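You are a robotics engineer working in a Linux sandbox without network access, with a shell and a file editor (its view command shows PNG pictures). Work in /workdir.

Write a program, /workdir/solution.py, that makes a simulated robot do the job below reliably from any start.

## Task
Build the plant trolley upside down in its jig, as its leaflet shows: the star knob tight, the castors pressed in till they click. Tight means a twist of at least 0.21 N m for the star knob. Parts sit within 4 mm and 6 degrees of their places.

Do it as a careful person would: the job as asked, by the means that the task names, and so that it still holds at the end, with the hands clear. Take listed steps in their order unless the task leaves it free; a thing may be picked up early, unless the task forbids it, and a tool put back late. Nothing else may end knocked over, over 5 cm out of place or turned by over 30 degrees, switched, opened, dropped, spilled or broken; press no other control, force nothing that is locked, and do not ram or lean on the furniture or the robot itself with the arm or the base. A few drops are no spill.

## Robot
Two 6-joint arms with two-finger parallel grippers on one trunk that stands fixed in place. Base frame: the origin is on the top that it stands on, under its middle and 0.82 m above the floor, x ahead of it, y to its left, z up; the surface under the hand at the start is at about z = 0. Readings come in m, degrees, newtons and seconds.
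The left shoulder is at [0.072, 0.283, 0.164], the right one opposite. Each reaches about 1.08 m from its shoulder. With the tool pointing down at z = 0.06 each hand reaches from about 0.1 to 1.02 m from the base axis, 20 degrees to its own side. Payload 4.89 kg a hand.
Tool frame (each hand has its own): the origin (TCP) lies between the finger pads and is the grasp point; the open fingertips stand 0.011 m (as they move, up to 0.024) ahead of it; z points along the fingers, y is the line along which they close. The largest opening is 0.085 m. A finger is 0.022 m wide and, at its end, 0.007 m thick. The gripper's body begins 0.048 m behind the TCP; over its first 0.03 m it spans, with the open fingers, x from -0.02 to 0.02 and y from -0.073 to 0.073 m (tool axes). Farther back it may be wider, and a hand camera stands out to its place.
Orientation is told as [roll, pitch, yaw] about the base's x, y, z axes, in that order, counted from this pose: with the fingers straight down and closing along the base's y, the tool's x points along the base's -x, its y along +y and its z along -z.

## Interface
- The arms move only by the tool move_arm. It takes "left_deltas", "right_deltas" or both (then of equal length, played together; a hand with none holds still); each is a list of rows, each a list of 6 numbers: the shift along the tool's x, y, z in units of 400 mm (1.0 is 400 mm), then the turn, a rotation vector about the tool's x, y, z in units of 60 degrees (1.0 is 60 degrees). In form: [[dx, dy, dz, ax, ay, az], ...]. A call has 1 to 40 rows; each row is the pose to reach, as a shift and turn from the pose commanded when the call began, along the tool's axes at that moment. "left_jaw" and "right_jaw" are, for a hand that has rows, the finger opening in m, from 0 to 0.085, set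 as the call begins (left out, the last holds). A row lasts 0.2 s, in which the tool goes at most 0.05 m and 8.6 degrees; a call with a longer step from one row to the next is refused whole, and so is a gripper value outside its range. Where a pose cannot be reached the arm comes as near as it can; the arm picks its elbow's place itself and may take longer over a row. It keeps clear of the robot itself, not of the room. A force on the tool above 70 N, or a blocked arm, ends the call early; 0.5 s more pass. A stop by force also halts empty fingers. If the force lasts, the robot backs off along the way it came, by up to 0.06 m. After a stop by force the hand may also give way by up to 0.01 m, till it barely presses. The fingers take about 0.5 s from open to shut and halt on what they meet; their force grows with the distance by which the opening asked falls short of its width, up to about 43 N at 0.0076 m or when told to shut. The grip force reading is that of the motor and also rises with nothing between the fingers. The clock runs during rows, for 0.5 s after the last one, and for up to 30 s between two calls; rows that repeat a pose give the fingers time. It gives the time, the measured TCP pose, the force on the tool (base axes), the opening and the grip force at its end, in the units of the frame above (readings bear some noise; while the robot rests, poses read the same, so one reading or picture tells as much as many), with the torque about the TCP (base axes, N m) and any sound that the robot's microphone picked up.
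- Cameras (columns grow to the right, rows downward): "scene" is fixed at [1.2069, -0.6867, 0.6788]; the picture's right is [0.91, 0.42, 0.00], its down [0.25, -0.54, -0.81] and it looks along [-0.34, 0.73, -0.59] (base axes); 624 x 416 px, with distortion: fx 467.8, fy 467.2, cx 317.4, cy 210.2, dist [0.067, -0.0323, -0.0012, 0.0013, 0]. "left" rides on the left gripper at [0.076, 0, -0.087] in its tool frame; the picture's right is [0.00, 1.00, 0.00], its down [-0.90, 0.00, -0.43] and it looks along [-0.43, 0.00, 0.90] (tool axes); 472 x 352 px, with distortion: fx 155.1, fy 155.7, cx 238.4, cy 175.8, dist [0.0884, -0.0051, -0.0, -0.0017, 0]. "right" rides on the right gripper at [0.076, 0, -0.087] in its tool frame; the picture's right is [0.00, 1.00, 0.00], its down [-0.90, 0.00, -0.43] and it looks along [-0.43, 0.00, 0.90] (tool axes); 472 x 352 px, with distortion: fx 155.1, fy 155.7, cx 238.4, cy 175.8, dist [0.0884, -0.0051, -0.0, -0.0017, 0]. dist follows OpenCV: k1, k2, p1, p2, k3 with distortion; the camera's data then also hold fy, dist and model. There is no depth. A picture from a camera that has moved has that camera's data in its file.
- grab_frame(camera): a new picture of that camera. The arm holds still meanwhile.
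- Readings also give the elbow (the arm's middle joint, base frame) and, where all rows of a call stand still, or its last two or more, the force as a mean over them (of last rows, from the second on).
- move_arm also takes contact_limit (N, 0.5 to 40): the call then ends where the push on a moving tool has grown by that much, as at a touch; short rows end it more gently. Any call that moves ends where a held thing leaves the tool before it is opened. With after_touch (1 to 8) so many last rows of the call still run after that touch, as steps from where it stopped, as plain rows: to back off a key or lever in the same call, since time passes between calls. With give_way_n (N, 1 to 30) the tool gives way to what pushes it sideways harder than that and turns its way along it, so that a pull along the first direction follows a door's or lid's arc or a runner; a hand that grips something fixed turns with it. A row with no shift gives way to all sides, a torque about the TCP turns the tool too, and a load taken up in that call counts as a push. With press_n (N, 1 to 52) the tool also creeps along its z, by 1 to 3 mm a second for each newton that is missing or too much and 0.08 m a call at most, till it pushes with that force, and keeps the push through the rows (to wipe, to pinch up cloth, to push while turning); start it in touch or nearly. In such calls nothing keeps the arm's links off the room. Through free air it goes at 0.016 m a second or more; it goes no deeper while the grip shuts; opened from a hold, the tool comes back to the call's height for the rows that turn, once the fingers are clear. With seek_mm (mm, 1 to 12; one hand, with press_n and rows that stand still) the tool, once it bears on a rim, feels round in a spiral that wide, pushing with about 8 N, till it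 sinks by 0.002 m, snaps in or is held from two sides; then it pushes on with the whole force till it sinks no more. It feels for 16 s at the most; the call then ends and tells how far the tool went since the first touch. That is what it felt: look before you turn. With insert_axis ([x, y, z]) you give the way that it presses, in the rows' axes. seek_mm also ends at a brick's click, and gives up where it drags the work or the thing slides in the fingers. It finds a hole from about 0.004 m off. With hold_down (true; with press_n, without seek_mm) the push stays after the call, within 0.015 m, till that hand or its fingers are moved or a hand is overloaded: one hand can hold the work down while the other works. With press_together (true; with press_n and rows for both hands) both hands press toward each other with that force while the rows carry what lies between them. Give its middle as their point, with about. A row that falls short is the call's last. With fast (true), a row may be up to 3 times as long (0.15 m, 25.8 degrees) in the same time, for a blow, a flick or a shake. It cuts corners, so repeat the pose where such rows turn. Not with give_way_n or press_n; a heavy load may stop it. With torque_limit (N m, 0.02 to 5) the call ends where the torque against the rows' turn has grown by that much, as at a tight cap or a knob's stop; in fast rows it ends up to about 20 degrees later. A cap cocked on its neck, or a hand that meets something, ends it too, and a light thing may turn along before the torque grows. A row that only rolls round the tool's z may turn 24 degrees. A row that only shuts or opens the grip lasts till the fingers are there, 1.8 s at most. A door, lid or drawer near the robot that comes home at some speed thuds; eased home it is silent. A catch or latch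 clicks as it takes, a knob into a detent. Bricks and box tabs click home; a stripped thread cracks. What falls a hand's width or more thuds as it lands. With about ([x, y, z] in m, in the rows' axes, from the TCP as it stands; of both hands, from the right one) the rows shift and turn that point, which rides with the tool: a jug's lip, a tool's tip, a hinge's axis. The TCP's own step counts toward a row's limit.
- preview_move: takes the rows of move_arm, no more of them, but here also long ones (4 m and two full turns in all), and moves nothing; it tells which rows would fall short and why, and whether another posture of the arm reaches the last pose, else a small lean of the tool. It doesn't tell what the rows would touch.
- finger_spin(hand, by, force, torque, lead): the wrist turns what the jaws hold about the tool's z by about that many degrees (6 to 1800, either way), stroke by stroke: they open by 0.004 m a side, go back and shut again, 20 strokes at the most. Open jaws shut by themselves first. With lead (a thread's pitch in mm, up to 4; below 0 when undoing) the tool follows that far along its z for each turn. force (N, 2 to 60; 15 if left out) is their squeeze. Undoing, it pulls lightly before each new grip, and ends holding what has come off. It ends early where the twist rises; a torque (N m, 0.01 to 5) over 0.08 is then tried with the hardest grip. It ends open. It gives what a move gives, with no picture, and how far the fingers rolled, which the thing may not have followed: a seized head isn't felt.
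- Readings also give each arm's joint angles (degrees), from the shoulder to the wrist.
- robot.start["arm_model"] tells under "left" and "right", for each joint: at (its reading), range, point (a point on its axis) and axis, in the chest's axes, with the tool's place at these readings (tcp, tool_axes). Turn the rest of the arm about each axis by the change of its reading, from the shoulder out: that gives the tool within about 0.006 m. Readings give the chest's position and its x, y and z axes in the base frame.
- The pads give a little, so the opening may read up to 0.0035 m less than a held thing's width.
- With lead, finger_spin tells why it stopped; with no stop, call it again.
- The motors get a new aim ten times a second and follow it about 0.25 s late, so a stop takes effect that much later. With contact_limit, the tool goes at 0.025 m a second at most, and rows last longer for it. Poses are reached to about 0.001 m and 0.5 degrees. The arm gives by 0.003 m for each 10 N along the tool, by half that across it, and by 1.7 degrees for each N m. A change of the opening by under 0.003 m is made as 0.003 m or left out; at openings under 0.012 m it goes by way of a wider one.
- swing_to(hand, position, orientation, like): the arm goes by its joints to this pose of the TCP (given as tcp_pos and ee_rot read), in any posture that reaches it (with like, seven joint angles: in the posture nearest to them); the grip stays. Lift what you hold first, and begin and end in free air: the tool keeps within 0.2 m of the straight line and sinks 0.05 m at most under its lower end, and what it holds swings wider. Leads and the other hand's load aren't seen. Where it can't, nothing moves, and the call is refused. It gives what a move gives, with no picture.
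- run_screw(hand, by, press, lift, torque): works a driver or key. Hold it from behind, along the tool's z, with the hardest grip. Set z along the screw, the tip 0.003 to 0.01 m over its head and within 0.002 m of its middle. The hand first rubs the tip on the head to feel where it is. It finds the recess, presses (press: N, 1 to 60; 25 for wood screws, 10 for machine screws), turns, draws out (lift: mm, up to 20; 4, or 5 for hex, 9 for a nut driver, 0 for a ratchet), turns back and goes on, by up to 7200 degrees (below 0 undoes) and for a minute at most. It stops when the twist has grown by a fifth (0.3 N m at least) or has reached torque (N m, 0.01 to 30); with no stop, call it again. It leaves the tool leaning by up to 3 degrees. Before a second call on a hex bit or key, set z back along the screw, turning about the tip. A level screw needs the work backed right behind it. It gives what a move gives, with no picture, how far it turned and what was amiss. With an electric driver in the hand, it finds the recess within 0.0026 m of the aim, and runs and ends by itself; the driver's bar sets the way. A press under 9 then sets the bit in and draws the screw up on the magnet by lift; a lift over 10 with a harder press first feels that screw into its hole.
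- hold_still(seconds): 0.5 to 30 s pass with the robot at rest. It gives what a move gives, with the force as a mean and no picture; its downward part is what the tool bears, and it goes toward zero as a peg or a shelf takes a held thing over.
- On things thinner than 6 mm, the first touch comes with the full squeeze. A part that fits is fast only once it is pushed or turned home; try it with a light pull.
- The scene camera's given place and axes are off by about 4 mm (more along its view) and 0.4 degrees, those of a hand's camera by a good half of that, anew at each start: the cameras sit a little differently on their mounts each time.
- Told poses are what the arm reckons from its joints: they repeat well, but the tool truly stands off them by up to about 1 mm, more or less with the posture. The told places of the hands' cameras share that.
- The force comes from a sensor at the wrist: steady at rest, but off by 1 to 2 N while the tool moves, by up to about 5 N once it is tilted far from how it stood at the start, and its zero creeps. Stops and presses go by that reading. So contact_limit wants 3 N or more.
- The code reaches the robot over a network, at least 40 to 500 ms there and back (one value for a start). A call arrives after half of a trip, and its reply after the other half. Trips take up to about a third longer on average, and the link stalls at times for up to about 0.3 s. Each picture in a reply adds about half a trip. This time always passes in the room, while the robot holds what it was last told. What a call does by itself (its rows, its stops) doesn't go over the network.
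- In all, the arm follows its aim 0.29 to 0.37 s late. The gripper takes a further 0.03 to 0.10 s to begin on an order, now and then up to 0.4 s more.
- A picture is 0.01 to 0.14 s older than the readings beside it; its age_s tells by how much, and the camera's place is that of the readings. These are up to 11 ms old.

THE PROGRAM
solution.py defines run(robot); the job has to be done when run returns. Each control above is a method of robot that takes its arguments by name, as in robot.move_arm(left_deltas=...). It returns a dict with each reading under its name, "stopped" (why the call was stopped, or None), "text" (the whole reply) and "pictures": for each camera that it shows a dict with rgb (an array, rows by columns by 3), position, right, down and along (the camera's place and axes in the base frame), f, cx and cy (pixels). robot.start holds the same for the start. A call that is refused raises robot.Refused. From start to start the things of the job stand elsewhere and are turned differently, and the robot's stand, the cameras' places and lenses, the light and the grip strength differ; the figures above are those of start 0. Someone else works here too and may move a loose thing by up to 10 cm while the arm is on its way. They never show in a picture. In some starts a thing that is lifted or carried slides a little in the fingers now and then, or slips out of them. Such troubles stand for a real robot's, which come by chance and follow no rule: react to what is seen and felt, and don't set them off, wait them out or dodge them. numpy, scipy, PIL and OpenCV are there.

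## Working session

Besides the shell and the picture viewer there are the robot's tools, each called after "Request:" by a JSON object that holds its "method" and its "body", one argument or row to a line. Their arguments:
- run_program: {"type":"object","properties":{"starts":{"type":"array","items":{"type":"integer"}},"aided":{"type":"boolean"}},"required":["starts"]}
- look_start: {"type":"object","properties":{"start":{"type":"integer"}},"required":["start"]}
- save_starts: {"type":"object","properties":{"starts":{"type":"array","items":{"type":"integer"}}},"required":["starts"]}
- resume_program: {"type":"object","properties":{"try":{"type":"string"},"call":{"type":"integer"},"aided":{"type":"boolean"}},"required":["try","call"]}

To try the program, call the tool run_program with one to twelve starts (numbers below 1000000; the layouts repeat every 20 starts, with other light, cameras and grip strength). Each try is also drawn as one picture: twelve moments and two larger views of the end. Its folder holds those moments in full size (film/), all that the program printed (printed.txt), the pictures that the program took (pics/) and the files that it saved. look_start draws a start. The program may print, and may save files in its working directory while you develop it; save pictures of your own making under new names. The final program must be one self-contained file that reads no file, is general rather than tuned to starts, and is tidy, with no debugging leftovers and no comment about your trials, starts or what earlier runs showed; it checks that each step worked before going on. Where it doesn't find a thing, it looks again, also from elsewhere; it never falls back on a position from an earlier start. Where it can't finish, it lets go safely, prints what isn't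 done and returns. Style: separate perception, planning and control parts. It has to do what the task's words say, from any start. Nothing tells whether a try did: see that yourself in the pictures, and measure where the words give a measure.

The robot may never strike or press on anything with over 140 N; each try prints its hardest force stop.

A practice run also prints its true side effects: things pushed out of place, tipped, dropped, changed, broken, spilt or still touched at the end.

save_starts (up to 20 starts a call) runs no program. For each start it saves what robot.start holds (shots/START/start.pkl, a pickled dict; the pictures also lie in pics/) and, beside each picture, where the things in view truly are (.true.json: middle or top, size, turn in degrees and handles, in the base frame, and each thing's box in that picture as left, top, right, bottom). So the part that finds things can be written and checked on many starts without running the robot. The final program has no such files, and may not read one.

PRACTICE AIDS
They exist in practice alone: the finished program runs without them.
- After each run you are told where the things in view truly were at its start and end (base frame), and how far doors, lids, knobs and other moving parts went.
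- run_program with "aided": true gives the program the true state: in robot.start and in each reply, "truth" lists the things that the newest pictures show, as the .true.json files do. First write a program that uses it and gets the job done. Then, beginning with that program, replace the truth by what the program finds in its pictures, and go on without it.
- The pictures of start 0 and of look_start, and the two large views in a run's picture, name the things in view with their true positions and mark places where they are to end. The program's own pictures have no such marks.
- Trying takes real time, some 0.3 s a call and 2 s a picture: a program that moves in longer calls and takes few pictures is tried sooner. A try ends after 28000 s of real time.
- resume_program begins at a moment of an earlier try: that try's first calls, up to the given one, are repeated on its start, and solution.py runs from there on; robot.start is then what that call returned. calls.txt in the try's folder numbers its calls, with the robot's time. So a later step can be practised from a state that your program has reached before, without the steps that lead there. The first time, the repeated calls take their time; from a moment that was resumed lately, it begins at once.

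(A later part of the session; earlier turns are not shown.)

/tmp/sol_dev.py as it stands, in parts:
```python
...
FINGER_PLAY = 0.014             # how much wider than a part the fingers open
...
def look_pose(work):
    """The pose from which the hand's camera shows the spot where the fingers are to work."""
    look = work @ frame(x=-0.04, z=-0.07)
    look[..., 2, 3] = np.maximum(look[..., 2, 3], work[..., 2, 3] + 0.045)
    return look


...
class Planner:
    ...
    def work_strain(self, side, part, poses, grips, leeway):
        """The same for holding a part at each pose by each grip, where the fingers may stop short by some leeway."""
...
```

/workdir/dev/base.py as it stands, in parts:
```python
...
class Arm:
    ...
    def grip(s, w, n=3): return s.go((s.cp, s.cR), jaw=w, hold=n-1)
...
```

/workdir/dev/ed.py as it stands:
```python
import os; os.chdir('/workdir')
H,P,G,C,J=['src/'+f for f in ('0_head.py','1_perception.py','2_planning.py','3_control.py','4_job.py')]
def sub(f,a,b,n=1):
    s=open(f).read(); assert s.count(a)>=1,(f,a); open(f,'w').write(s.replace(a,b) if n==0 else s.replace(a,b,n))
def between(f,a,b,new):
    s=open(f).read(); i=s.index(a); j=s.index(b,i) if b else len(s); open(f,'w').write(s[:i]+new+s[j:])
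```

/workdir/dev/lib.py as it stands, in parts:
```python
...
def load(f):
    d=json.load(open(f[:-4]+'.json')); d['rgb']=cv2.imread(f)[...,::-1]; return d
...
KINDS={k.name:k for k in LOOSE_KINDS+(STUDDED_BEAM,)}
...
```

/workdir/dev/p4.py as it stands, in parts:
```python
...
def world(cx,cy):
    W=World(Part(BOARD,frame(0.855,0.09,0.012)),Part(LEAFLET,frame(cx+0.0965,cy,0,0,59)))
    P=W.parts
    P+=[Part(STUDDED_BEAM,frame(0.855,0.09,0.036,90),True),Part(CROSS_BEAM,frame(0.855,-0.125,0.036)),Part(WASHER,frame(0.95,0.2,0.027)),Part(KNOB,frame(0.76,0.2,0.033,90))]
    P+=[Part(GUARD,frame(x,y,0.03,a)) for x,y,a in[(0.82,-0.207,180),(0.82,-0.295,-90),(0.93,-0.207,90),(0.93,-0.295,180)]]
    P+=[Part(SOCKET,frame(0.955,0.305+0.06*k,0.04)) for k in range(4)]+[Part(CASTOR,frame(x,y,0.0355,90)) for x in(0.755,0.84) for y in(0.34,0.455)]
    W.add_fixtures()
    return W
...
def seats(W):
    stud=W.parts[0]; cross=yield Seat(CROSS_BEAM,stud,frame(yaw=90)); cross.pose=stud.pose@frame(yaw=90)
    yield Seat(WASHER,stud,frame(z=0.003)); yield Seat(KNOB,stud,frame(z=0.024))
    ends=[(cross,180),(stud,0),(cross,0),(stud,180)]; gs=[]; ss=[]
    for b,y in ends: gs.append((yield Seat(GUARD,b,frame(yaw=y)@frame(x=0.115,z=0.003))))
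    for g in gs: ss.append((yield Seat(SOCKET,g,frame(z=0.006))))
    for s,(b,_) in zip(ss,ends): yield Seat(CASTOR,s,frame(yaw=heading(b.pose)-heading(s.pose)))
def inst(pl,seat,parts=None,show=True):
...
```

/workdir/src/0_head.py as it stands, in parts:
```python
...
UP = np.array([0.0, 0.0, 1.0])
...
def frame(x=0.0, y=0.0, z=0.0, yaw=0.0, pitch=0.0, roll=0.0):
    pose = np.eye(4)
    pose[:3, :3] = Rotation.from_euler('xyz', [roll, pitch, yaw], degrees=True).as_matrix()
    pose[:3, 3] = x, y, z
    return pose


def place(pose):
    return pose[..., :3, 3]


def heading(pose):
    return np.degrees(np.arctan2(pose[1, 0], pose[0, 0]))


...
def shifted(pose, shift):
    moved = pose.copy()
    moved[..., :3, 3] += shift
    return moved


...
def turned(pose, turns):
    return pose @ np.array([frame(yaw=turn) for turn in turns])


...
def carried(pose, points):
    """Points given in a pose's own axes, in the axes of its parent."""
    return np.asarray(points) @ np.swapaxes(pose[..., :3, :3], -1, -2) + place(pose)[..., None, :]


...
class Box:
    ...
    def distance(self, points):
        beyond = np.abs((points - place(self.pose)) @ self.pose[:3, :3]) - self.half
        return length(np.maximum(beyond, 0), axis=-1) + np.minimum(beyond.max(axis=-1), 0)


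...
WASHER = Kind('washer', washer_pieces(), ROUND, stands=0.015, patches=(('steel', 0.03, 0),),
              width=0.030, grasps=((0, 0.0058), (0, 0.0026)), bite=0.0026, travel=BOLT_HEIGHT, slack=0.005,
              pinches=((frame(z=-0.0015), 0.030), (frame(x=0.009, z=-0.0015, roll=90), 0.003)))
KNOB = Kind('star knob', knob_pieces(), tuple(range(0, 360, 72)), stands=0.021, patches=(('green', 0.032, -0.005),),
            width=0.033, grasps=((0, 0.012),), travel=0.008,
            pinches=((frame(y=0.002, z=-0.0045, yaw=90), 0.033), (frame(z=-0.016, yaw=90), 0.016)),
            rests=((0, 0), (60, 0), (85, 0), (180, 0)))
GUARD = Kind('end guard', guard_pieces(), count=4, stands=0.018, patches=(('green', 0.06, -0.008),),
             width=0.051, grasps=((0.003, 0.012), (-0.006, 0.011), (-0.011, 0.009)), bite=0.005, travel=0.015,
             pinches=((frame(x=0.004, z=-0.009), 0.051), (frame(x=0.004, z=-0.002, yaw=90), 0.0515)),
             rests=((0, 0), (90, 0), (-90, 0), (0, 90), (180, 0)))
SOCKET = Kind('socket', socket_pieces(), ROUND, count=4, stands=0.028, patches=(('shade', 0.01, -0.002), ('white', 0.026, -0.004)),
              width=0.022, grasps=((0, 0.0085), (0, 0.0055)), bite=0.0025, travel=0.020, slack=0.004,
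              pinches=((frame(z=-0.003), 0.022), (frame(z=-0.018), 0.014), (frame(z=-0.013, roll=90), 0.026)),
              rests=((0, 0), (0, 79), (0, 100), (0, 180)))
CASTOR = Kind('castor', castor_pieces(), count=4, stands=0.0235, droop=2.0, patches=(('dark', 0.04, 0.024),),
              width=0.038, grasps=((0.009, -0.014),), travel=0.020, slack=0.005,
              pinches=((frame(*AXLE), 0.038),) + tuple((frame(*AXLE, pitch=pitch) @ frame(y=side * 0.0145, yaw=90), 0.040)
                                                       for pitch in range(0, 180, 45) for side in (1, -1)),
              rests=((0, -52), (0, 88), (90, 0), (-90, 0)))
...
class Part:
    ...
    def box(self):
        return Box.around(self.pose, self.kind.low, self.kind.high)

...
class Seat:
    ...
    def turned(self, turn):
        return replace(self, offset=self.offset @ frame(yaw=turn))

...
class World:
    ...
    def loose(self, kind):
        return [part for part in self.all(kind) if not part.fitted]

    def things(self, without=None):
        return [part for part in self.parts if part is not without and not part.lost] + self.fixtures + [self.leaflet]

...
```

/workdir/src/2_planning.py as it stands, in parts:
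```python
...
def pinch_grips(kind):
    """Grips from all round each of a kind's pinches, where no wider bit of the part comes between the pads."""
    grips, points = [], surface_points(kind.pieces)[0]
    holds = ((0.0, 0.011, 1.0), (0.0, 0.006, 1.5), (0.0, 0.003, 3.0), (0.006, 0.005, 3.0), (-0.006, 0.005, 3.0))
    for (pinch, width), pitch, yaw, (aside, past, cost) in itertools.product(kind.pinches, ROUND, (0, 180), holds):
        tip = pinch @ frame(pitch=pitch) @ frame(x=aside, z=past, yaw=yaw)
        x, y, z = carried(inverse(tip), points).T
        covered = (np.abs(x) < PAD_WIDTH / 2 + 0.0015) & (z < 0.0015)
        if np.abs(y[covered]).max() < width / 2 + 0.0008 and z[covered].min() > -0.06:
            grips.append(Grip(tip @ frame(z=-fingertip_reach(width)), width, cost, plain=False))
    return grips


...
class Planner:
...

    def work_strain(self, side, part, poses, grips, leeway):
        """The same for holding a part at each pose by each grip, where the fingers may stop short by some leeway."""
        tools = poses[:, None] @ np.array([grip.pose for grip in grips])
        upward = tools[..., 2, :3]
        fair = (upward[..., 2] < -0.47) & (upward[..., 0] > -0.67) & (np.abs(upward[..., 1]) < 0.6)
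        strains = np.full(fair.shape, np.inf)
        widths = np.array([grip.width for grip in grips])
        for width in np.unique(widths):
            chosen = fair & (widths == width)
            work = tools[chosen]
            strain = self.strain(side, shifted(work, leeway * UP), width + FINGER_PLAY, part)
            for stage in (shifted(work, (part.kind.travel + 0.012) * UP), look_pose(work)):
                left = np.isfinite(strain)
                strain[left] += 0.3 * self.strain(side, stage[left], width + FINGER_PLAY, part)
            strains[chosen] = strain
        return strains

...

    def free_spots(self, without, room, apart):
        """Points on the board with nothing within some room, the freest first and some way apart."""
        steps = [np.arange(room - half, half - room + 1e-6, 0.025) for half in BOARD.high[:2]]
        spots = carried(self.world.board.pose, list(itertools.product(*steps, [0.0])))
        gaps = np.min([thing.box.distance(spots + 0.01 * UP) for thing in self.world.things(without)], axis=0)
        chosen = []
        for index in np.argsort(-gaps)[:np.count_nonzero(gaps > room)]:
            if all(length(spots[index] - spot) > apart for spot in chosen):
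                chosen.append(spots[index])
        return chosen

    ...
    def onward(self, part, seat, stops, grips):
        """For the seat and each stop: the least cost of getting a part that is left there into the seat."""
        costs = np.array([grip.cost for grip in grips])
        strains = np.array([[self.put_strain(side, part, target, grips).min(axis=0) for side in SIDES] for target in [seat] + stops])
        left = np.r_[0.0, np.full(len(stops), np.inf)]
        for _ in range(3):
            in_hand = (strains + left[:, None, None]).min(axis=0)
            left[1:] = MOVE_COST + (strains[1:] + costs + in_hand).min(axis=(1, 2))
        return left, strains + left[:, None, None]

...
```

```bash
cd /workdir/dev && cat > p7.py <<'E'
from p4 import *
import warnings; warnings.simplefilter('ignore')
st=pickle.load(open('/workdir/shots/0/start.pkl','rb'))
rng=np.random.default_rng(int(sys.argv[1])); N=int(sys.argv[2]); names=sys.argv[3:]
TRUE={KNOB:[(0,0),(60,0),(90,0),(180,0)],SOCKET:[(0,0),(0,78.7),(0,180)],WASHER:[(0,0)],GUARD:[(0,0),(180,0),(90,0),(0,90)],CASTOR:CASTOR.rests}
for it in range(N):
    kind=KINDS[rng.choice(names)]
    W=world(rng.uniform(0.571,0.593),rng.uniform(0.046,0.137)); pl=Planner(st,W); gen=seats(W); seat=next(gen); skip=rng.integers(kind.count)
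    while seat.kind is not kind or skip:
        skip-=seat.kind is kind
        p=W.loose(seat.kind)[0]; p.pose=seat.pose; p.fitted=True; seat=gen.send(p)
    part=W.loose(kind)[0]; a=place(part.pose).copy(); b=place(seat.pose)
    roll,pitch=TRUE[kind][rng.integers(len(TRUE[kind]))]
    while True:
        xy=(a+(b-a)*rng.uniform())[:2]+rng.normal(size=2)*0.035
        rest=frame(yaw=rng.uniform(0,360))@frame(roll=roll,pitch=pitch)
        part.pose=shifted(rest,np.r_[xy,0.012-carried(rest,kind.cloud)[:,2].min()])
        if abs(xy[0]-0.855)<0.15 and min(t.box.distance(part.cloud).min() for t in W.things(part))>0: break
    print('---',kind.name,(roll,pitch),np.round(xy,3),'yaw %.0f'%heading(rest),'gap %.0f'%(1e3*min(t.box.distance(part.cloud).min() for t in W.things(part))),'seat',np.round(b[:2],2),flush=True)
    inst(pl,seat,[part])
E
(timeout 550 python3 p7.py 1 12 castor > /tmp/a.txt 2>&1 &) ; timeout 550 python3 p7.py 2 12 socket "star knob" > /tmp/b.txt 2>&1; sleep 20; cut -c1-200 /tmp/a.txt /tmp/b.txt
```

```text
--- castor (0, -52) [0.812 0.265] yaw 175 gap 10 seat [0.97 0.09]
  stop l w38 c1.0 [0.825 0.264 0.066] ln  7 az  175 cam  175|re  93 ro 172 li  96 h 2.7 -> [0.755 0.244 0.066] ln  7 az -120 cam -120|re 178 ro 114 li  89 h29.7 tilt 52 14.3 21.2s
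castor l w38 c0.0 [0.759 0.25  0.064] ln 29 az -120 cam -120|re 141 ro 124 li 103 h26.9 -> [0.952 0.09  0.084] ln 23 az   -0 cam  180|re  42 ro 162 li  30 h20.0 tilt 0 7.6 0.0s
--- castor (90, 0) [0.94  0.172] yaw -80 gap 10 seat [0.97 0.09]
  stop l w40 c1.5 [0.908 0.151 0.06 ] ln 30 az   10 cam -170|re 122 ro 156 li  24 h 6.3 -> [0.767 0.108 0.08 ] ln 60 az -120 cam -120|re  66 ro 134 li  59 h15.8 tilt 0 26.2 21.5s
castor l w38 c0.0 [0.755 0.082 0.084] ln 20 az  150 cam  -30|re  37 ro   7 li  70 h21.1 -> [0.953 0.09  0.084] ln 20 az   -0 cam  180|re  30 ro 162 li  24 h20.0 tilt 0 10.8 0.0s
--- castor (0, -52) [0.816 0.239] yaw -58 gap 5 seat [0.86 0.2 ]
castor l w38 c0.0 [0.805 0.258 0.061] ln 40 az  -58 cam  -58|re 254 ro  56 li  33 h 9.2 -> [0.855 0.219 0.084] ln 12 az  -90 cam   90|re  94 ro  86 li 100 h20.0 tilt 0 7.0 0.0s
--- castor (-90, 0) [ 0.916 -0.027] yaw 26 gap 15 seat [ 0.86 -0.03]
  stop l w40 c1.5 [0.914 0.011 0.06 ] ln 30 az  -64 cam  116|re  55 ro 127 li  22 h 4.2 -> [0.84  0.004 0.08 ] ln 60 az  -90 cam  -90|re 112 ro  75 li  46 h14.3 tilt 0 21.0 15.5s
castor l w38 c0.0 [ 0.841 -0.025  0.084] ln 12 az   -0 cam   -0|re  50 ro  17 li  48 h20.0 -> [ 0.855 -0.011  0.084] ln 12 az  -90 cam  -90|re  23 ro  68 li  38 h20.0 tilt 0 3.6 0.0s
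--- castor (90, 0) [0.783 0.283] yaw -121 gap 12 seat [0.97 0.09]
  stop l w40 c1.5 [0.753 0.283 0.062] ln  0 az   59 cam  149|re 200 ro 145 li  97 h 5.5 -> [ 0.752 -0.028  0.062] ln  0 az  180 cam  -90|re  82 ro  61 li  62 h27.5 tilt 90 26.8 21.6s
  stop r w40 c1.5 [ 0.752 -0.036  0.06 ] ln 30 az   90 cam  -90|re 174 ro  97 li  97 h22.8 -> [ 0.84  -0.054  0.08 ] ln 60 az   90 cam   90|re 124 ro  82 li  59 h14.3 tilt 0 21.2 21.7s
castor l w38 c0.0 [ 0.838 -0.025  0.084] ln 20 az   -0 cam   -0|re  80 ro  17 li  47 h20.0 -> [0.953 0.09  0.084] ln 20 az   -0 cam   -0|re  30 ro   8 li  27 h20.0 tilt 0 4.9 0.0s
--- castor (-90, 0) [0.741 0.295] yaw 132 gap 5 seat [0.86 0.2 ]
  stop l w40 c1.0 [0.712 0.288 0.057] ln  0 az  168 cam  177|re 242 ro 172 li  57 h11.7 -> [0.752 0.248 0.057] ln  0 az   35 cam   45|re 194 ro  43 li  88 h22.5 tilt 90 21.5 16.7s
  stop l w40 c1.5 [0.752 0.257 0.06 ] ln 30 az  -90 cam   90|re 218 ro  76 li  93 h22.8 -> [0.741 0.123 0.08 ] ln 60 az -120 cam -120|re  93 ro 136 li  59 h15.4 tilt 0 16.6 17.6s
castor l w38 c0.0 [0.732 0.095 0.082] ln  0 az    0 cam  150|re 155 ro 161 li  79 h17.9 -> [0.855 0.214 0.082] ln  0 az    0 cam   90|re  81 ro  90 li  99 h20.0 tilt 0 0.3 0.1s
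--- castor (0, 88) [0.819 0.251] yaw -171 gap 13 seat [0.86 0.2 ]
  stop l w38 c1.0 [0.793 0.246 0.044] ln  2 az -171 cam -171|re 148 ro 163 li 102 h 8.6 -> [0.744 0.246 0.044] ln  2 az  120 cam  120|re 198 ro 119 li  89 h 8.6 tilt 88 16.4 21.3s
castor l w38 c0.0 [0.737 0.257 0.05 ] ln 58 az  -60 cam  -60|re 342 ro  58 li  34 h16.4 -> [0.855 0.203 0.084] ln 30 az   90 cam  -90|re  41 ro  69 li  56 h20.0 tilt 0 11.0 0.0s
--- castor (0, 88) [0.81  0.261] yaw 137 gap 14 seat [0.86 0.2 ]
castor l w38 c0.0 [0.781 0.288 0.051] ln 55 az  -43 cam  -43|re 326 ro  36 li  25 h 6.4 -> [0.855 0.202 0.084] ln 33 az   90 cam  -90|re  37 ro  67 li  47 h20.0 tilt 0 12.9 0.0s
--- castor (0, -52) [0.921 0.295] yaw -142 gap 5 seat [0.97 0.09]
  stop l w38 c1.0 [0.929 0.301 0.066] ln  8 az   38 cam   38|re  54 ro  33 li  96 h15.1 -> [0.75  0.218 0.066] ln  8 az   90 cam   90|re 176 ro  93 li  77 h29.5 tilt 52 14.0 17.4s
castor l w38 c0.0 [0.75  0.228 0.064] ln 29 az  -90 cam  -90|re 217 ro  91 li  87 h26.9 -> [0.952 0.09  0.084] ln 23 az   -0 cam  180|re  42 ro 162 li  31 h20.0 tilt 0 7.7 0.0s
--- castor (0, 88) [0.804 0.279] yaw -158 gap 26 seat [0.86 0.2 ]
  stop l w38 c1.0 [0.78  0.269 0.044] ln  2 az -158 cam -158|re 167 ro 152 li  96 h 5.9 -> [0.75  0.198 0.044] ln  2 az   90 cam   90|re 182 ro  93 li  57 h 8.6 tilt 88 16.7 16.8s
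castor l w38 c0.0 [0.75  0.211 0.05 ] ln 58 az  -90 cam  -90|re 227 ro 105 li  34 h16.4 -> [0.855 0.203 0.084] ln 30 az   90 cam  -90|re  41 ro  69 li  51 h20.0 tilt 0 11.0 0.0s
--- castor (90, 0) [0.776 0.223] yaw -140 gap 39 seat [0.74 0.09]
  stop l w40 c1.0 [0.747 0.233 0.057] ln  0 az   75 cam  175|re 195 ro 175 li  72 h22.5 -> [ 0.752 -0.028  0.057] ln  0 az -145 cam  -45|re  83 ro  16 li  58 h22.5 tilt 90 21.6 20.2s
  stop r w40 c1.5 [ 0.752 -0.036  0.06 ] ln 30 az   90 cam  -90|re 174 ro  97 li  97 h22.8 -> [0.741 0.057 0.08 ] ln 60 az  120 cam  120|re  63 ro 119 li  59 h15.4 tilt 0 16.5 19.8s
castor l w38 c0.0 [0.732 0.086 0.082] ln  0 az    0 cam -150|re 151 ro 129 li  80 h17.9 -> [0.731 0.09  0.082] ln  0 az    0 cam  180|re 154 ro 159 li  79 h20.0 tilt 0 0.2 0.1s
--- castor (90, 0) [0.769 0.295] yaw -17 gap 1 seat [0.86 0.2 ]
  stop l w40 c1.5 [0.773 0.257 0.06 ] ln 30 az   73 cam -107|re 179 ro  90 li  54 h21.8 -> [0.755 0.119 0.08 ] ln 60 az  -90 cam  -90|re 219 ro  92 li  59 h14.3 tilt 0 16.2 20.1s
castor l w38 c0.0 [0.749 0.09  0.082] ln  0 az    0 cam  180|re 138 ro 159 li  86 h20.0 -> [0.855 0.214 0.082] ln  0 az    0 cam  -90|re  81 ro  80 li 120 h20.0 tilt 0 0.3 0.1s
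--- star knob (60, 0) [0.775 0.175] yaw -158 gap 31 seat [0.86 0.09]
  stop l w33 c0.0 [0.776 0.181 0.047] ln 30 az  -87 cam  129|re 195 ro 119 li  84 h 2.0 -> [0.777 0.196 0.047] ln 33 az  102 cam  102|re  83 ro 117 li  55 h 9.0 tilt 0 14.5 1.4s
star k l w33 c0.0 [0.774 0.209 0.044] ln  0 az    0 cam  -78|re 165 ro  67 li  68 h 9.0 -> [0.854 0.09  0.071] ln  0 az    0 cam  -90|re  45 ro  71 li  60 h11.6 tilt 0 0.3 0.1s
--- socket (0, 180) [0.984 0.148] yaw -39 gap 21 seat [0.97 0.09]
  stop l w14 c3.0 [0.975 0.16  0.045] ln 45 az  -54 cam  -54|re  84 ro  40 li  57 h 8.1 -> [0.75  0.218 0.043] ln 35 az   90 cam  -90|re 142 ro  65 li  43 h 5.2 tilt 100 39.5 41.3s
  stop l w22 c1.5 [0.75  0.243 0.042] ln  5 az   90 cam   90|re 192 ro  90 li  66 h 4.4 -> [0.75  0.233 0.04 ] ln 26 az  -90 cam  -90|re 220 ro  90 li  72 h 1.2 tilt 79 22.8 43.2s
  stop l w22 c1.5 [0.75  0.224 0.042] ln  4 az   90 cam   90|re 188 ro  91 li  62 h 4.6 -> [ 0.756 -0.03   0.042] ln  4 az -120 cam -120|re  82 ro  93 li  50 h 4.6 tilt 79 20.6 43.1s
  stop r w22 c1.5 [ 0.756 -0.03   0.042] ln  4 az -120 cam -120|re  97 ro 135 li  99 h 4.6 -> [ 0.756 -0.03   0.042] ln  4 az -120 cam -120|re  97 ro 135 li  99 h 4.6 tilt 79 19.8 43.4s
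  stop r w22 c1.5 [ 0.756 -0.03   0.042] ln  4 az -120 cam -120|re  97 ro 135 li  99 h 4.6 -> [ 0.756 -0.03   0.042] ln  4 az -120 cam -120|re  97 ro 135 li  99 h 4.6 tilt 79 19.8 41.3s
  stop r w22 c1.5 [ 0.756 -0.03   0.042] ln  4 az -120 cam -120|re  97 ro 135 li  99 h 4.6 -> [ 0.756 -0.03   0.042] ln  4 az -120 cam -120|re  97 ro 135 li  99 h 4.6 tilt 79 19.8 41.7s
LOOP
--- socket (0, 78.7) [0.796 0.207] yaw 38 gap 26 seat [0.74 0.09]
  stop l w22 c1.5 [0.799 0.209 0.041] ln 19 az -142 cam   38|re  88 ro  33 li  90 h 1.3 -> [ 0.754 -0.025  0.044] ln 60 az -105 cam -105|re 132 ro  99 li  23 h10.5 tilt 0 17.9 48.7s
socket l w22 c0.0 [ 0.75  -0.04   0.054] ln  0 az    0 cam  150|re  79 ro 169 li  56 h17.5 -> [0.74  0.09  0.061] ln  0 az    0 cam  165|re 151 ro 174 li  69 h-2.5 tilt 0 1.3 0.5s
--- star knob (0, 0) [0.784 0.209] yaw 36 gap 32 seat [0.86 0.09]
star k l w33 c0.0 [0.783 0.21  0.044] ln  0 az    0 cam -144|re 157 ro 133 li  68 h 9.0 -> [0.854 0.091 0.071] ln  0 az    0 cam -120|re  45 ro 101 li  57 h10.6 tilt 0 0.4 0.1s
--- star knob (0, 0) [0.769 0.175] yaw 7 gap 41 seat [0.86 0.09]
star k l w33 c0.0 [0.768 0.175 0.044] ln  0 az    0 cam -101|re 160 ro  87 li  66 h 9.0 -> [0.854 0.09  0.071] ln  0 az    0 cam -105|re  45 ro  86 li  58 h 9.8 tilt 0 0.3 0.1s
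--- star knob (180, 0) [0.805 0.134] yaw -178 gap 1 seat [0.86 0.09]
  stop l w16 c3.0 [0.802 0.139 0.047] ln  0 az   92 cam  -52|re 116 ro  36 li  72 h 1.0 -> [ 0.746 -0.059  0.047] ln  0 az  -60 cam  -60|re  72 ro  29 li  49 h11.0 tilt 180 47.8 7.6s
  stop r w16 c3.0 [ 0.749 -0.064  0.049] ln  0 az  -60 cam -168|re 133 ro 170 li  96 h13.0 -> [ 0.824 -0.114  0.049] ln  0 az  -30 cam -138|re  86 ro 145 li 107 h13.0 tilt 180 46.5 7.8s
  stop r w16 c3.0 [ 0.824 -0.114  0.049] ln  0 az  -30 cam -138|re  86 ro 145 li 107 h13.0 -> [ 0.824 -0.114  0.049] ln  0 az  -30 cam -138|re  86 ro 145 li 107 h13.0 tilt 180 46.4 7.1s
  stop r w16 c3.0 [ 0.824 -0.114  0.049] ln  0 az  -30 cam -138|re  86 ro 145 li 107 h13.0 -> [ 0.824 -0.114  0.049] ln  0 az  -30 cam -138|re  86 ro 145 li 107 h13.0 tilt 180 46.4 7.5s
  stop r w16 c3.0 [ 0.824 -0.114  0.049] ln  0 az  -30 cam -138|re  86 ro 145 li 107 h13.0 -> [ 0.824 -0.114  0.049] ln  0 az  -30 cam -138|re  86 ro 145 li 107 h13.0 tilt 180 46.4 7.7s
  stop r w16 c3.0 [ 0.824 -0.114  0.049] ln  0 az  -30 cam -138|re  86 ro 145 li 107 h13.0 -> [ 0.824 -0.114  0.049] ln  0 az  -30 cam -138|re  86 ro 145 li 107 h13.0 tilt 180 46.4 7.6s
LOOP
--- star knob (180, 0) [0.767 0.17 ] yaw 132 gap 41 seat [0.86 0.09]
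  stop l w16 c3.0 [0.767 0.17  0.049] ln  0 az   42 cam -138|re 159 ro 124 li  68 h13.0 -> [ 0.749 -0.064  0.049] ln  0 az  -30 cam -138|re  67 ro 107 li  47 h13.0 tilt 180 46.5 7.8s
  stop r w16 c3.0 [ 0.749 -0.064  0.049] ln  0 az  -30 cam -138|re 133 ro 150 li  93 h13.0 -> [ 0.824 -0.114  0.049] ln  0 az  -30 cam -138|re  86 ro 145 li 107 h13.0 tilt 180 46.3 7.9s
  stop r w16 c3.0 [ 0.824 -0.114  0.049] ln  0 az  -30 cam -138|re  86 ro 145 li 107 h13.0 -> [ 0.824 -0.114  0.049] ln  0 az  -30 cam -138|re  86 ro 145 li 107 h13.0 tilt 180 46.3 7.6s
  stop r w16 c3.0 [ 0.824 -0.114  0.049] ln  0 az  -30 cam -138|re  86 ro 145 li 107 h13.0 -> [ 0.824 -0.114  0.049] ln  0 az  -30 cam -138|re  86 ro 145 li 107 h13.0 tilt 180 46.3 7.7s
  stop r w16 c3.0 [ 0.824 -0.114  0.049] ln  0 az  -30 cam -138|re  86 ro 145 li 107 h13.0 -> [ 0.824 -0.114  0.049] ln  0 az  -30 cam -138|re  86 ro 145 li 107 h13.0 tilt 180 46.3 7.6s
  stop r w16 c3.0 [ 0.824 -0.114  0.049] ln  0 az  -30 cam -138|re  86 ro 145 li 107 h13.0 -> [ 0.824 -0.114  0.049] ln  0 az  -30 cam -138|re  86 ro 145 li 107 h13.0 tilt 180 46.3 7.4s
LOOP
--- star knob (90, 0) [0.756 0.148] yaw -139 gap 15 seat [0.86 0.09]
  stop l w33 c1.5 [0.759 0.145 0.046] ln  0 az   41 cam  131|re 158 ro 137 li  75 h 2.4 -> [0.75  0.214 0.044] ln 30 az  -90 cam  -90|re 220 ro  90 li  81 h 6.2 tilt 60 21.5 10.0s
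  stop l w33 c0.0 [0.753 0.195 0.047] ln 30 az  110 cam -107|re  97 ro  79 li  66 h 2.0 -> [0.781 0.196 0.047] ln 33 az -120 cam -120|re 110 ro 121 li  79 h 9.0 tilt 0 14.6 2.0s
star k l w33 c0.0 [0.775 0.185 0.044] ln  0 az    0 cam -120|re 157 ro 107 li  91 h 9.0 -> [0.854 0.091 0.071] ln  0 az    0 cam -120|re  45 ro 101 li  65 h10.6 tilt 0 0.3 0.2s
--- socket (0, 0) [0.9   0.221] yaw -8 gap 8 seat [0.86 0.2 ]
socket l w22 c0.0 [0.9   0.221 0.054] ln  0 az    0 cam    7|re  45 ro   6 li  55 h 6.9 -> [0.855 0.205 0.061] ln  0 az    0 cam   15|re  83 ro  16 li  72 h-2.5 tilt 0 2.5 0.5s
--- socket (0, 0) [0.963 0.166] yaw -70 gap 18 seat [0.97 0.09]
socket l w22 c0.0 [0.959 0.169 0.056] ln 20 az  -40 cam  -40|re  51 ro  29 li  79 h15.2 -> [0.966 0.092 0.063] ln 20 az  -30 cam  -30|re  26 ro  14 li  41 h-2.5 tilt 0 5.1 0.2s
--- star knob (180, 0) [0.751 0.135] yaw -42 gap 7 seat [0.86 0.09]
  stop l w16 c3.0 [0.752 0.141 0.047] ln  0 az -132 cam  -96|re 163 ro  80 li  60 h11.0 -> [ 0.75  -0.008  0.047] ln  0 az  -60 cam  -96|re  97 ro  69 li  54 h11.0 tilt 180 46.4 9.8s
  stop r w16 c3.0 [ 0.749 -0.014  0.049] ln  0 az  -60 cam -168|re 109 ro 166 li  89 h13.0 -> [ 0.849 -0.114  0.049] ln  0 az  -30 cam  150|re  63 ro 133 li 107 h13.0 tilt 180 46.2 10.0s
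  stop r w16 c3.0 [ 0.849 -0.114  0.049] ln  0 az  -30 cam  150|re  63 ro 133 li 107 h13.0 -> [ 0.849 -0.114  0.049] ln  0 az  -30 cam  150|re  63 ro 133 li 107 h13.0 tilt 180 46.2 9.6s
  stop r w16 c3.0 [ 0.849 -0.114  0.049] ln  0 az  -30 cam  150|re  63 ro 133 li 107 h13.0 -> [ 0.849 -0.114  0.049] ln  0 az  -30 cam  150|re  63 ro 133 li 107 h13.0 tilt 180 46.2 9.6s
  stop r w16 c3.0 [ 0.849 -0.114  0.049] ln  0 az  -30 cam  150|re  63 ro 133 li 107 h13.0 -> [ 0.849 -0.114  0.049] ln  0 az  -30 cam  150|re  63 ro 133 li 107 h13.0 tilt 180 46.2 9.0s
  stop r w16 c3.0 [ 0.849 -0.114  0.049] ln  0 az  -30 cam  150|re  63 ro 133 li 107 h13.0 -> [ 0.849 -0.114  0.049] ln  0 az  -30 cam  150|re  63 ro 133 li 107 h13.0 tilt 180 46.2 9.4s
LOOP
--- star knob (90, 0) [0.797 0.212] yaw 1 gap 20 seat [0.86 0.09]
  stop l w33 c3.0 [0.796 0.217 0.049] ln  0 az -179 cam  -89|re 145 ro  79 li 101 h 1.3 -> [0.75  0.19  0.047] ln 30 az  -90 cam  -90|re 216 ro  87 li  69 h 8.8 tilt 60 22.9 9.3s
  stop l w33 c0.0 [0.753 0.17  0.047] ln 30 az  110 cam -107|re  85 ro  77 li  57 h 2.0 -> [0.781 0.221 0.047] ln 33 az -120 cam -120|re 113 ro 123 li  79 h 9.0 tilt 0 14.7 1.8s
star k l w33 c0.0 [0.775 0.21  0.044] ln  0 az    0 cam -120|re 164 ro 109 li  92 h 9.0 -> [0.854 0.091 0.071] ln  0 az    0 cam -120|re  45 ro 101 li  60 h10.6 tilt 0 0.3 0.1s
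```

```bash
cd /workdir && cat > /tmp/e2.py <<'E'
import sys; sys.path.insert(0,'/workdir/dev')
from ed import *
sub(G,"(0.006, 0.005, 3.0), (-0.006, 0.005, 3.0))","(0.006, 0.004, 3.0), (-0.006, 0.004, 3.0))")
sub(H,"frame(y=0.002, z=-0.0045, yaw=90)","frame(y=0.002, z=-0.0065, yaw=90)")
sub(H,"(frame(z=-0.003), 0.022)","(frame(z=-0.004), 0.022)")
between(G,"    def work_strain","    def free_spots",'''    def work_strain(self, side, part, poses, grips, leeway=0.001, most_slant=0.15):
        """The same for holding a part at each pose by each grip, where the fingers may stop short by some leeway."""
        tools = poses[:, None] @ np.array([grip.pose for grip in grips])
        upward = tools[..., 2, :3]
        fair = (upward[..., 2] < -0.47) & (upward[..., 0] > -0.67) & (np.abs(upward[..., 1]) < most_slant)
        strains = np.full(fair.shape, np.inf)
        widths = np.array([grip.width for grip in grips])
        for width in np.unique(widths):
            chosen = fair & (widths == width)
            work = tools[chosen]
            strain = np.zeros(len(work))
            for weight, stage in ((1.0, shifted(work, leeway * UP)), (0.3, shifted(work, (part.kind.travel + 0.012) * UP)), (0.3, look_pose(work))):
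                left = np.isfinite(strain)
                if left.any():
                    strain[left] += weight * self.strain(side, stage[left], width + FINGER_PLAY, part)
            strains[chosen] = strain
        return strains

    def put_strain(self, side, part, seat, grips):
        """For each of a seat's turns and each grip, the strain of putting a part there."""
        strains = self.work_strain(side, part, turned(seat.pose, seat.turns), grips, 0.004 if seat.final else 0.001)
        return np.where([grip.plain or not seat.final for grip in grips], strains, np.inf)

    def pick_strain(self, side, part, grips):
        """For each of a part's turns and each grip, the strain of taking it, which is more where that failed before."""
        poses = turned(part.pose, part.kind.turns)
        strains = self.work_strain(side, part, poses, grips, most_slant=0.6) + [grip.cost for grip in grips]
        tools = poses[:, None] @ np.array([grip.pose for grip in grips])
        for failed in part.failed:
            strains += 8 * np.exp(5 * (np.abs(tools[..., :3, 1] @ failed[:3, 1]) + tools[..., :3, 2] @ failed[:3, 2] - 2))
        return strains

''')
sub(G,"        for _ in range(3):\n            in_hand","        for _ in range(6):\n            in_hand")
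E
python3 /tmp/e2.py; cd dev; (timeout 570 python3 p7.py 3 14 socket > /tmp/a.txt 2>&1 &) ; timeout 570 python3 p7.py 4 18  "star knob" "end guard" washer > /tmp/b.txt 2>&1; while pgrep -f p7.py >/dev/null; do sleep 2; done; cut -c1-200 /tmp/a.txt /tmp/b.txt | sed -E 's/\|re[^h]*h/ h/g'
```

```text
--- socket (0, 180) [0.948 0.172] yaw -8 gap 9 seat [0.97 0.09]
  stop l w14 c3.0 [0.946 0.187 0.045] ln 60 az  -83 cam  -83 h10.9 -> [ 0.75  -0.022  0.043] ln 20 az  -90 cam   90 h 4.4 tilt 100 43.3 20.7s
  stop r w22 c1.5 [ 0.75  -0.061  0.038] ln 40 az   90 cam  -90 h-0.1 -> [0.754 0.22  0.043] ln 60 az  105 cam  105 h 9.5 tilt 0 26.2 20.8s
socket l w22 c0.0 [0.749 0.239 0.056] ln 20 az  -75 cam  -75 h17.5 -> [0.966 0.092 0.063] ln 20 az  -30 cam  -30 h-2.5 tilt 0 5.4 0.4s
--- socket (0, 0) [0.949 0.211] yaw -149 gap 0 seat [0.97 0.09]
socket l w22 c0.0 [0.944 0.215 0.056] ln 27 az  -44 cam  -44 h10.6 -> [0.966 0.094 0.063] ln 27 az  -45 cam  -45 h-2.5 tilt 0 6.8 0.2s
--- socket (0, 0) [0.924 0.147] yaw 1 gap 24 seat [ 0.86 -0.03]
socket l w22 c0.0 [0.921 0.15  0.055] ln  8 az  -44 cam  -44 h 9.8 -> [ 0.853 -0.023  0.062] ln  8 az  -45 cam  -45 h-2.5 tilt 0 3.9 0.4s
--- socket (0, 0) [0.987 0.181] yaw -82 gap 22 seat [0.97 0.09]
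socket l w22 c0.0 [0.983 0.184 0.056] ln 23 az  -37 cam  -37 h17.5 -> [0.967 0.093 0.063] ln 23 az  -45 cam  -45 h-2.5 tilt 0 5.5 0.2s
--- socket (0, 78.7) [0.925 0.425] yaw 75 gap 2 seat [0.74 0.09]
socket NO PLAN 21.7s
--- socket (0, 180) [0.916 0.251] yaw -38 gap 29 seat [0.86 0.2 ]
  stop l w14 c3.0 [0.901 0.249 0.045] ln 30 az    7 cam -173 h 6.0 -> [0.75  0.002 0.044] ln 50 az  -90 cam  -90 h 7.6 tilt 100 39.8 20.1s
  stop r w22 c1.5 [ 0.75  -0.036  0.038] ln 40 az   90 cam  -90 h-0.1 -> [0.754 0.195 0.043] ln 60 az  105 cam  105 h 8.6 tilt 0 22.4 20.4s
socket l w22 c0.0 [0.75  0.21  0.054] lnnan az    0 cam  180 h17.5 -> [0.855 0.205 0.061] ln  0 az    0 cam  180 h-2.5 tilt 0 1.2 0.5s
--- socket (0, 180) [0.98  0.235] yaw 22 gap 24 seat [0.97 0.09]
  stop l w14 c3.0 [0.978 0.249 0.045] ln 60 az  -83 cam  -83 h11.7 -> [0.75  0.003 0.043] ln 20 az  -90 cam   90 h 4.4 tilt 100 43.3 18.1s
  stop r w22 c1.5 [ 0.75  -0.036  0.038] ln 40 az   90 cam  -90 h-0.1 -> [ 0.758 -0.029  0.043] ln 60 az  120 cam  120 h 9.5 tilt 0 25.9 18.2s
socket l w22 c0.0 [ 0.751 -0.011  0.056] ln 20 az -105 cam -105 h17.5 -> [0.967 0.093 0.063] ln 20 az  -45 cam  -45 h-2.5 tilt 0 5.3 0.4s
--- socket (0, 0) [0.88  0.395] yaw -156 gap 10 seat [ 0.86 -0.03]
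socket l w22 c0.0 [0.877 0.394 0.055] ln  8 az   24 cam   24 h 0.5 -> [ 0.852 -0.025  0.062] ln  8 az   -0 cam   -0 h-2.5 tilt 0 5.4 0.3s
--- socket (0, 180) [0.979 0.262] yaw 103 gap 11 seat [0.86 0.2 ]
  stop l w14 c3.0 [0.975 0.277 0.045] ln 60 az  -77 cam  -77 h 8.8 -> [0.75  0.003 0.043] ln 20 az  -90 cam   90 h 4.4 tilt 100 39.8 18.7s
  stop r w22 c1.5 [ 0.75  -0.036  0.038] ln 40 az   90 cam  -90 h-0.1 -> [ 0.758 -0.029  0.043] ln 60 az  120 cam  120 h 9.5 tilt 0 22.3 17.6s
socket l w22 c0.0 [ 0.75  -0.015  0.054] ln  0 az    0 cam  165 h17.5 -> [0.855 0.205 0.061] ln  0 az    0 cam  180 h-2.5 tilt 0 1.3 0.5s
--- socket (0, 78.7) [0.915 0.322] yaw -54 gap 14 seat [0.74 0.09]
  stop l w22 c3.0 [0.909 0.322 0.044] ln 23 az   91 cam  -46 h-0.4 -> [0.76  0.003 0.039] ln 60 az -120 cam -120 h 5.3 tilt 0 22.8 19.1s
socket l w22 c0.0 [ 0.75  -0.015  0.054] ln  0 az    0 cam  150 h17.5 -> [0.74  0.09  0.061] ln  0 az    0 cam  150 h-2.5 tilt 0 1.3 0.6s
--- socket (0, 0) [0.941 0.16 ] yaw -115 gap 23 seat [0.97 0.09]
socket l w22 c0.0 [0.937 0.165 0.056] ln 30 az  -55 cam  -55 h15.9 -> [0.967 0.096 0.063] ln 30 az  -60 cam  -60 h-2.5 tilt 0 7.1 0.2s
--- socket (0, 180) [0.973 0.181] yaw -109 gap 7 seat [0.97 0.09]
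  stop l w14 c3.0 [0.966 0.195 0.045] ln 45 az  -64 cam  -64 h 8.1 -> [ 0.759 -0.05   0.043] ln 35 az -120 cam   60 h 5.2 tilt 100 45.2 15.3s
  stop r w22 c1.5 [ 0.74  -0.083  0.038] ln 40 az   60 cam -120 h-0.1 -> [0.754 0.22  0.043] ln 60 az  105 cam  105 h 9.5 tilt 0 27.1 14.3s
socket l w22 c0.0 [0.75  0.24  0.056] ln 25 az  -90 cam  -90 h17.5 -> [0.966 0.094 0.063] ln 25 az  -45 cam  -45 h-2.5 tilt 0 6.4 0.3s
--- socket (0, 78.7) [0.909 0.2  ] yaw 7 gap 2 seat [ 0.86 -0.03]
  stop l w22 c1.5 [0.906 0.2   0.041] ln  4 az -173 cam    7 h 4.5 -> [0.759 0.24  0.041] ln  4 az -150 cam   30 h 4.4 tilt 79 26.1 16.1s
  stop l w22 c1.5 [0.763 0.242 0.04 ] ln 19 az -150 cam   30 h 1.9 -> [ 0.758 -0.001  0.043] ln 60 az -120 cam -120 h 9.5 tilt 0 18.4 16.1s
socket r w22 c0.0 [ 0.75  -0.015  0.054] lnnan az    0 cam   90 h17.5 -> [ 0.855 -0.025  0.061] ln  0 az    0 cam   90 h-2.5 tilt 0 1.7 0.5s
--- socket (0, 180) [0.957 0.24 ] yaw -39 gap 21 seat [0.97 0.09]
  stop l w14 c3.0 [0.955 0.255 0.045] ln 60 az  -84 cam  -84 h11.7 -> [0.75  0.003 0.043] ln 20 az  -90 cam   90 h 4.4 tilt 100 43.3 14.8s
  stop r w22 c1.5 [ 0.75  -0.036  0.038] ln 40 az   90 cam  -90 h-0.1 -> [ 0.758 -0.029  0.043] ln 60 az  120 cam  120 h 9.5 tilt 0 26.0 16.6s
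socket l w22 c0.0 [ 0.751 -0.011  0.056] ln 20 az -105 cam -105 h17.5 -> [0.967 0.093 0.063] ln 20 az  -45 cam  -45 h-2.5 tilt 0 5.3 0.3s
--- washer (0, 0) [0.916 0.165] yaw -6 gap 14 seat [0.86 0.09]
washer l w30 c1.9 [0.914 0.166 0.037] ln  4 az  -36 cam  -36 h 0.4 -> [0.854 0.091 0.061] ln  4 az  -45 cam  -45 h 0.4 tilt 0 5.3 0.3s
--- washer (0, 0) [0.917 0.183] yaw -22 gap 12 seat [0.86 0.09]
washer l w30 c1.9 [0.915 0.183 0.037] ln  4 az  -22 cam  -22 h 0.4 -> [0.854 0.091 0.061] ln  4 az  -45 cam  -45 h 0.4 tilt 0 5.2 0.3s
--- end guard (0, 0) [ 0.774 -0.013] yaw 69 gap 21 seat [0.74 0.09]
end gu r w51 c0.0 [ 0.775 -0.011  0.039] ln  0 az    0 cam -111 h 6.0 -> [0.737 0.09  0.048] ln  0 az    0 cam   -0 h10.5 tilt 0 0.7 0.1s
--- end guard (0, 0) [ 0.893 -0.244] yaw 138 gap 143 seat [ 0.86 -0.03]
end gu r w51 c0.0 [ 0.891 -0.242  0.039] ln  0 az    0 cam  -42 h 6.0 -> [ 0.855 -0.028  0.048] ln  0 az    0 cam   90 h10.5 tilt 0 1.4 0.1s
--- end guard (180, 0) [ 0.895 -0.079] yaw 141 gap 9 seat [0.74 0.09]
  stop r w51 c1.5 [ 0.892 -0.076  0.036] ln  0 az   51 cam  -39 h 3.0 -> [ 0.8   -0.29   0.036] ln  0 az   -0 cam  -90 h 3.0 tilt 180 42.0 21.5s
  stop r w51 c3.0 [ 0.8   -0.302  0.035] ln 60 az   90 cam   90 h 2.7 -> [ 0.743 -0.027  0.049] ln 30 az   60 cam -120 h13.5 tilt 90 34.7 21.4s
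end gu l w51 c0.0 [0.76  0.003 0.047] ln 60 az -120 cam -120 h10.6 -> [0.746 0.09  0.051] ln 30 az  180 cam   -0 h 3.2 tilt 0 14.2 0.1s
--- end guard (0, 0) [ 0.796 -0.3  ] yaw 86 gap 77 seat [0.86 0.2 ]
  stop r w51 c0.0 [ 0.796 -0.297  0.039] ln  0 az    0 cam   86 h 6.0 -> [ 0.751 -0.015  0.039] lnnan az    0 cam -150 h 6.0 tilt 0 5.3 7.8s
end gu l w51 c0.0 [ 0.751 -0.015  0.039] lnnan az    0 cam   30 h 6.0 -> [0.855 0.208 0.048] ln  0 az    0 cam  -90 h10.5 tilt 0 1.4 0.1s
--- end guard (180, 0) [ 0.767 -0.006] yaw 133 gap 32 seat [0.74 0.09]
  stop r w51 c3.0 [ 0.771 -0.01   0.037] ln 30 az  133 cam  -47 h 0.9 -> [ 0.75  -0.256  0.047] ln 60 az   90 cam   90 h14.5 tilt 90 35.9 19.6s
  stop r w51 c0.0 [ 0.75  -0.219  0.047] ln 57 az  -90 cam  -90 h14.5 -> [ 0.745 -0.298  0.042] ln 33 az   60 cam -120 h 6.0 tilt 0 15.8 8.6s
end gu r w51 c0.0 [ 0.75  -0.291  0.039] ln  0 az    0 cam -120 h 6.0 -> [0.737 0.09  0.048] ln  0 az    0 cam   -0 h10.5 tilt 0 0.7 0.1s
--- end guard (90, 0) [ 0.907 -0.074] yaw 81 gap 16 seat [0.74 0.09]
  stop r w52 c1.0 [ 0.903 -0.07   0.047] ln 15 az   -9 cam   -9 h12.0 -> [ 0.748 -0.269  0.047] ln 15 az -120 cam -120 h12.0 tilt 90 25.7 21.0s
  stop r w52 c1.5 [ 0.74  -0.283  0.045] ln 60 az   60 cam   60 h13.0 -> [0.754 0.003 0.041] ln 30 az  120 cam  -60 h 5.3 tilt 0 18.6 20.4s
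end gu l w51 c0.0 [0.751 0.01  0.039] lnnan az    0 cam -150 h 6.0 -> [0.737 0.09  0.048] ln  0 az    0 cam  180 h10.5 tilt 0 0.6 0.1s
--- washer (0, 0) [0.912 0.146] yaw -180 gap 10 seat [0.86 0.09]
washer l w30 c1.9 [0.911 0.147 0.037] ln  4 az  -45 cam  -45 h 0.4 -> [0.854 0.091 0.061] ln  4 az  -45 cam  -45 h 0.4 tilt 0 5.0 0.2s
--- star knob (90, 0) [0.775 0.23 ] yaw 116 gap 51 seat [0.86 0.09]
  stop l w33 c1.5 [0.769 0.227 0.046] ln  0 az  -64 cam   26 h10.8 -> [ 0.753 -0.01   0.043] ln 30 az -120 cam -120 h 5.2 tilt 60 22.2 6.7s
  stop r w33 c0.0 [ 0.745 -0.03   0.047] ln 30 az   80 cam -137 h 2.0 -> [0.779 0.172 0.047] ln 33 az   96 cam   96 h 9.0 tilt 0 15.0 1.6s
star k l w33 c0.0 [0.775 0.185 0.044] ln  0 az    0 cam -120 h 9.0 -> [0.854 0.091 0.071] ln  0 az    0 cam -120 h10.6 tilt 0 0.3 0.1s
--- end guard (180, 0) [ 0.869 -0.133] yaw -64 gap 40 seat [0.74 0.09]
  stop r w51 c3.0 [ 0.867 -0.128  0.037] ln 30 az  -64 cam  116 h 0.9 -> [ 0.75  -0.281  0.047] ln 60 az   90 cam   90 h14.5 tilt 90 35.4 17.4s
  stop r w51 c0.0 [ 0.75  -0.244  0.047] ln 57 az  -90 cam  -90 h14.5 -> [ 0.742 -0.27   0.042] ln 33 az   30 cam -150 h 6.0 tilt 0 15.9 7.1s
end gu r w51 c0.0 [ 0.749 -0.265  0.039] ln  0 az    0 cam -150 h 6.0 -> [0.737 0.09  0.048] ln  0 az    0 cam   -0 h10.5 tilt 0 0.9 0.1s
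--- washer (0, 0) [0.893 0.186] yaw -162 gap 1 seat [0.86 0.09]
washer l w30 c1.9 [0.889 0.186 0.038] ln 20 az    3 cam    3 h 0.4 -> [0.851 0.089 0.062] ln 20 az   15 cam   15 h 0.4 tilt 0 8.6 0.2s
--- end guard (90, 0) [ 0.841 -0.152] yaw -60 gap 34 seat [0.97 0.09]
  stop r w52 c1.0 [ 0.845 -0.154  0.048] ln  0 az  120 cam -150 h14.5 -> [ 0.753 -0.009  0.048] ln  0 az  -30 cam   60 h14.5 tilt 90 31.3 12.7s
  stop l w52 c1.5 [0.76  0.003 0.045] ln 60 az -120 cam -120 h10.0 -> [0.754 0.228 0.041] ln 30 az  120 cam  -60 h 5.3 tilt 0 26.1 12.6s
end gu l w51 c1.8 [0.77  0.247 0.045] ln 23 az -150 cam -150 h 9.0 -> [0.951 0.09  0.054] ln 23 az   -0 cam   -0 h10.5 tilt 0 9.1 0.0s
--- washer (0, 0) [0.913 0.16 ] yaw -25 gap 11 seat [0.86 0.09]
washer l w30 c1.9 [0.911 0.161 0.037] ln  4 az  -25 cam  -25 h 0.4 -> [0.854 0.091 0.061] ln  4 az  -45 cam  -45 h 0.4 tilt 0 5.2 0.3s
--- end guard (0, 90) [ 0.796 -0.233] yaw 118 gap 78 seat [0.86 0.2 ]
  stop r w51 c1.0 [ 0.801 -0.241  0.048] ln  0 az  118 cam  -62 h14.5 -> [ 0.75  -0.065  0.048] ln  0 az   60 cam -120 h14.5 tilt 90 18.7 16.1s
end gu l w51 c0.6 [ 0.761 -0.046  0.056] ln 60 az -120 cam -120 h22.7 -> [0.855 0.19  0.052] ln 30 az   90 cam  -90 h 4.2 tilt 0 13.5 0.0s
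--- washer (0, 0) [0.957 0.165] yaw -45 gap 12 seat [0.86 0.09]
washer l w30 c1.9 [0.953 0.169 0.038] ln 12 az  -45 cam  -45 h 0.4 -> [0.852 0.093 0.062] ln 12 az  -45 cam  -45 h 0.4 tilt 0 6.3 0.2s
--- end guard (0, 90) [ 0.977 -0.172] yaw -58 gap 84 seat [0.74 0.09]
  stop r w51 c1.0 [ 0.968 -0.159  0.045] ln 45 az  -58 cam  -58 h 9.9 -> [ 0.746 -0.021  0.045] ln 45 az   60 cam   60 h 9.9 tilt 90 29.7 17.9s
end gu l w51 c0.0 [0.76  0.003 0.047] ln 60 az -120 cam -120 h10.6 -> [0.746 0.09  0.051] ln 30 az  180 cam   -0 h 3.2 tilt 0 14.3 0.0s
--- end guard (0, 0) [ 0.816 -0.158] yaw -148 gap 57 seat [0.86 0.2 ]
  stop r w51 c0.0 [ 0.813 -0.16   0.039] ln  0 az    0 cam -148 h 6.0 -> [ 0.75  -0.014  0.039] ln  0 az    0 cam  -90 h 6.0 tilt 0 5.0 7.3s
end gu l w51 c0.0 [ 0.75  -0.014  0.039] ln  0 az    0 cam  -90 h 6.0 -> [0.855 0.208 0.048] ln  0 az    0 cam   90 h10.5 tilt 0 1.2 0.1s
```

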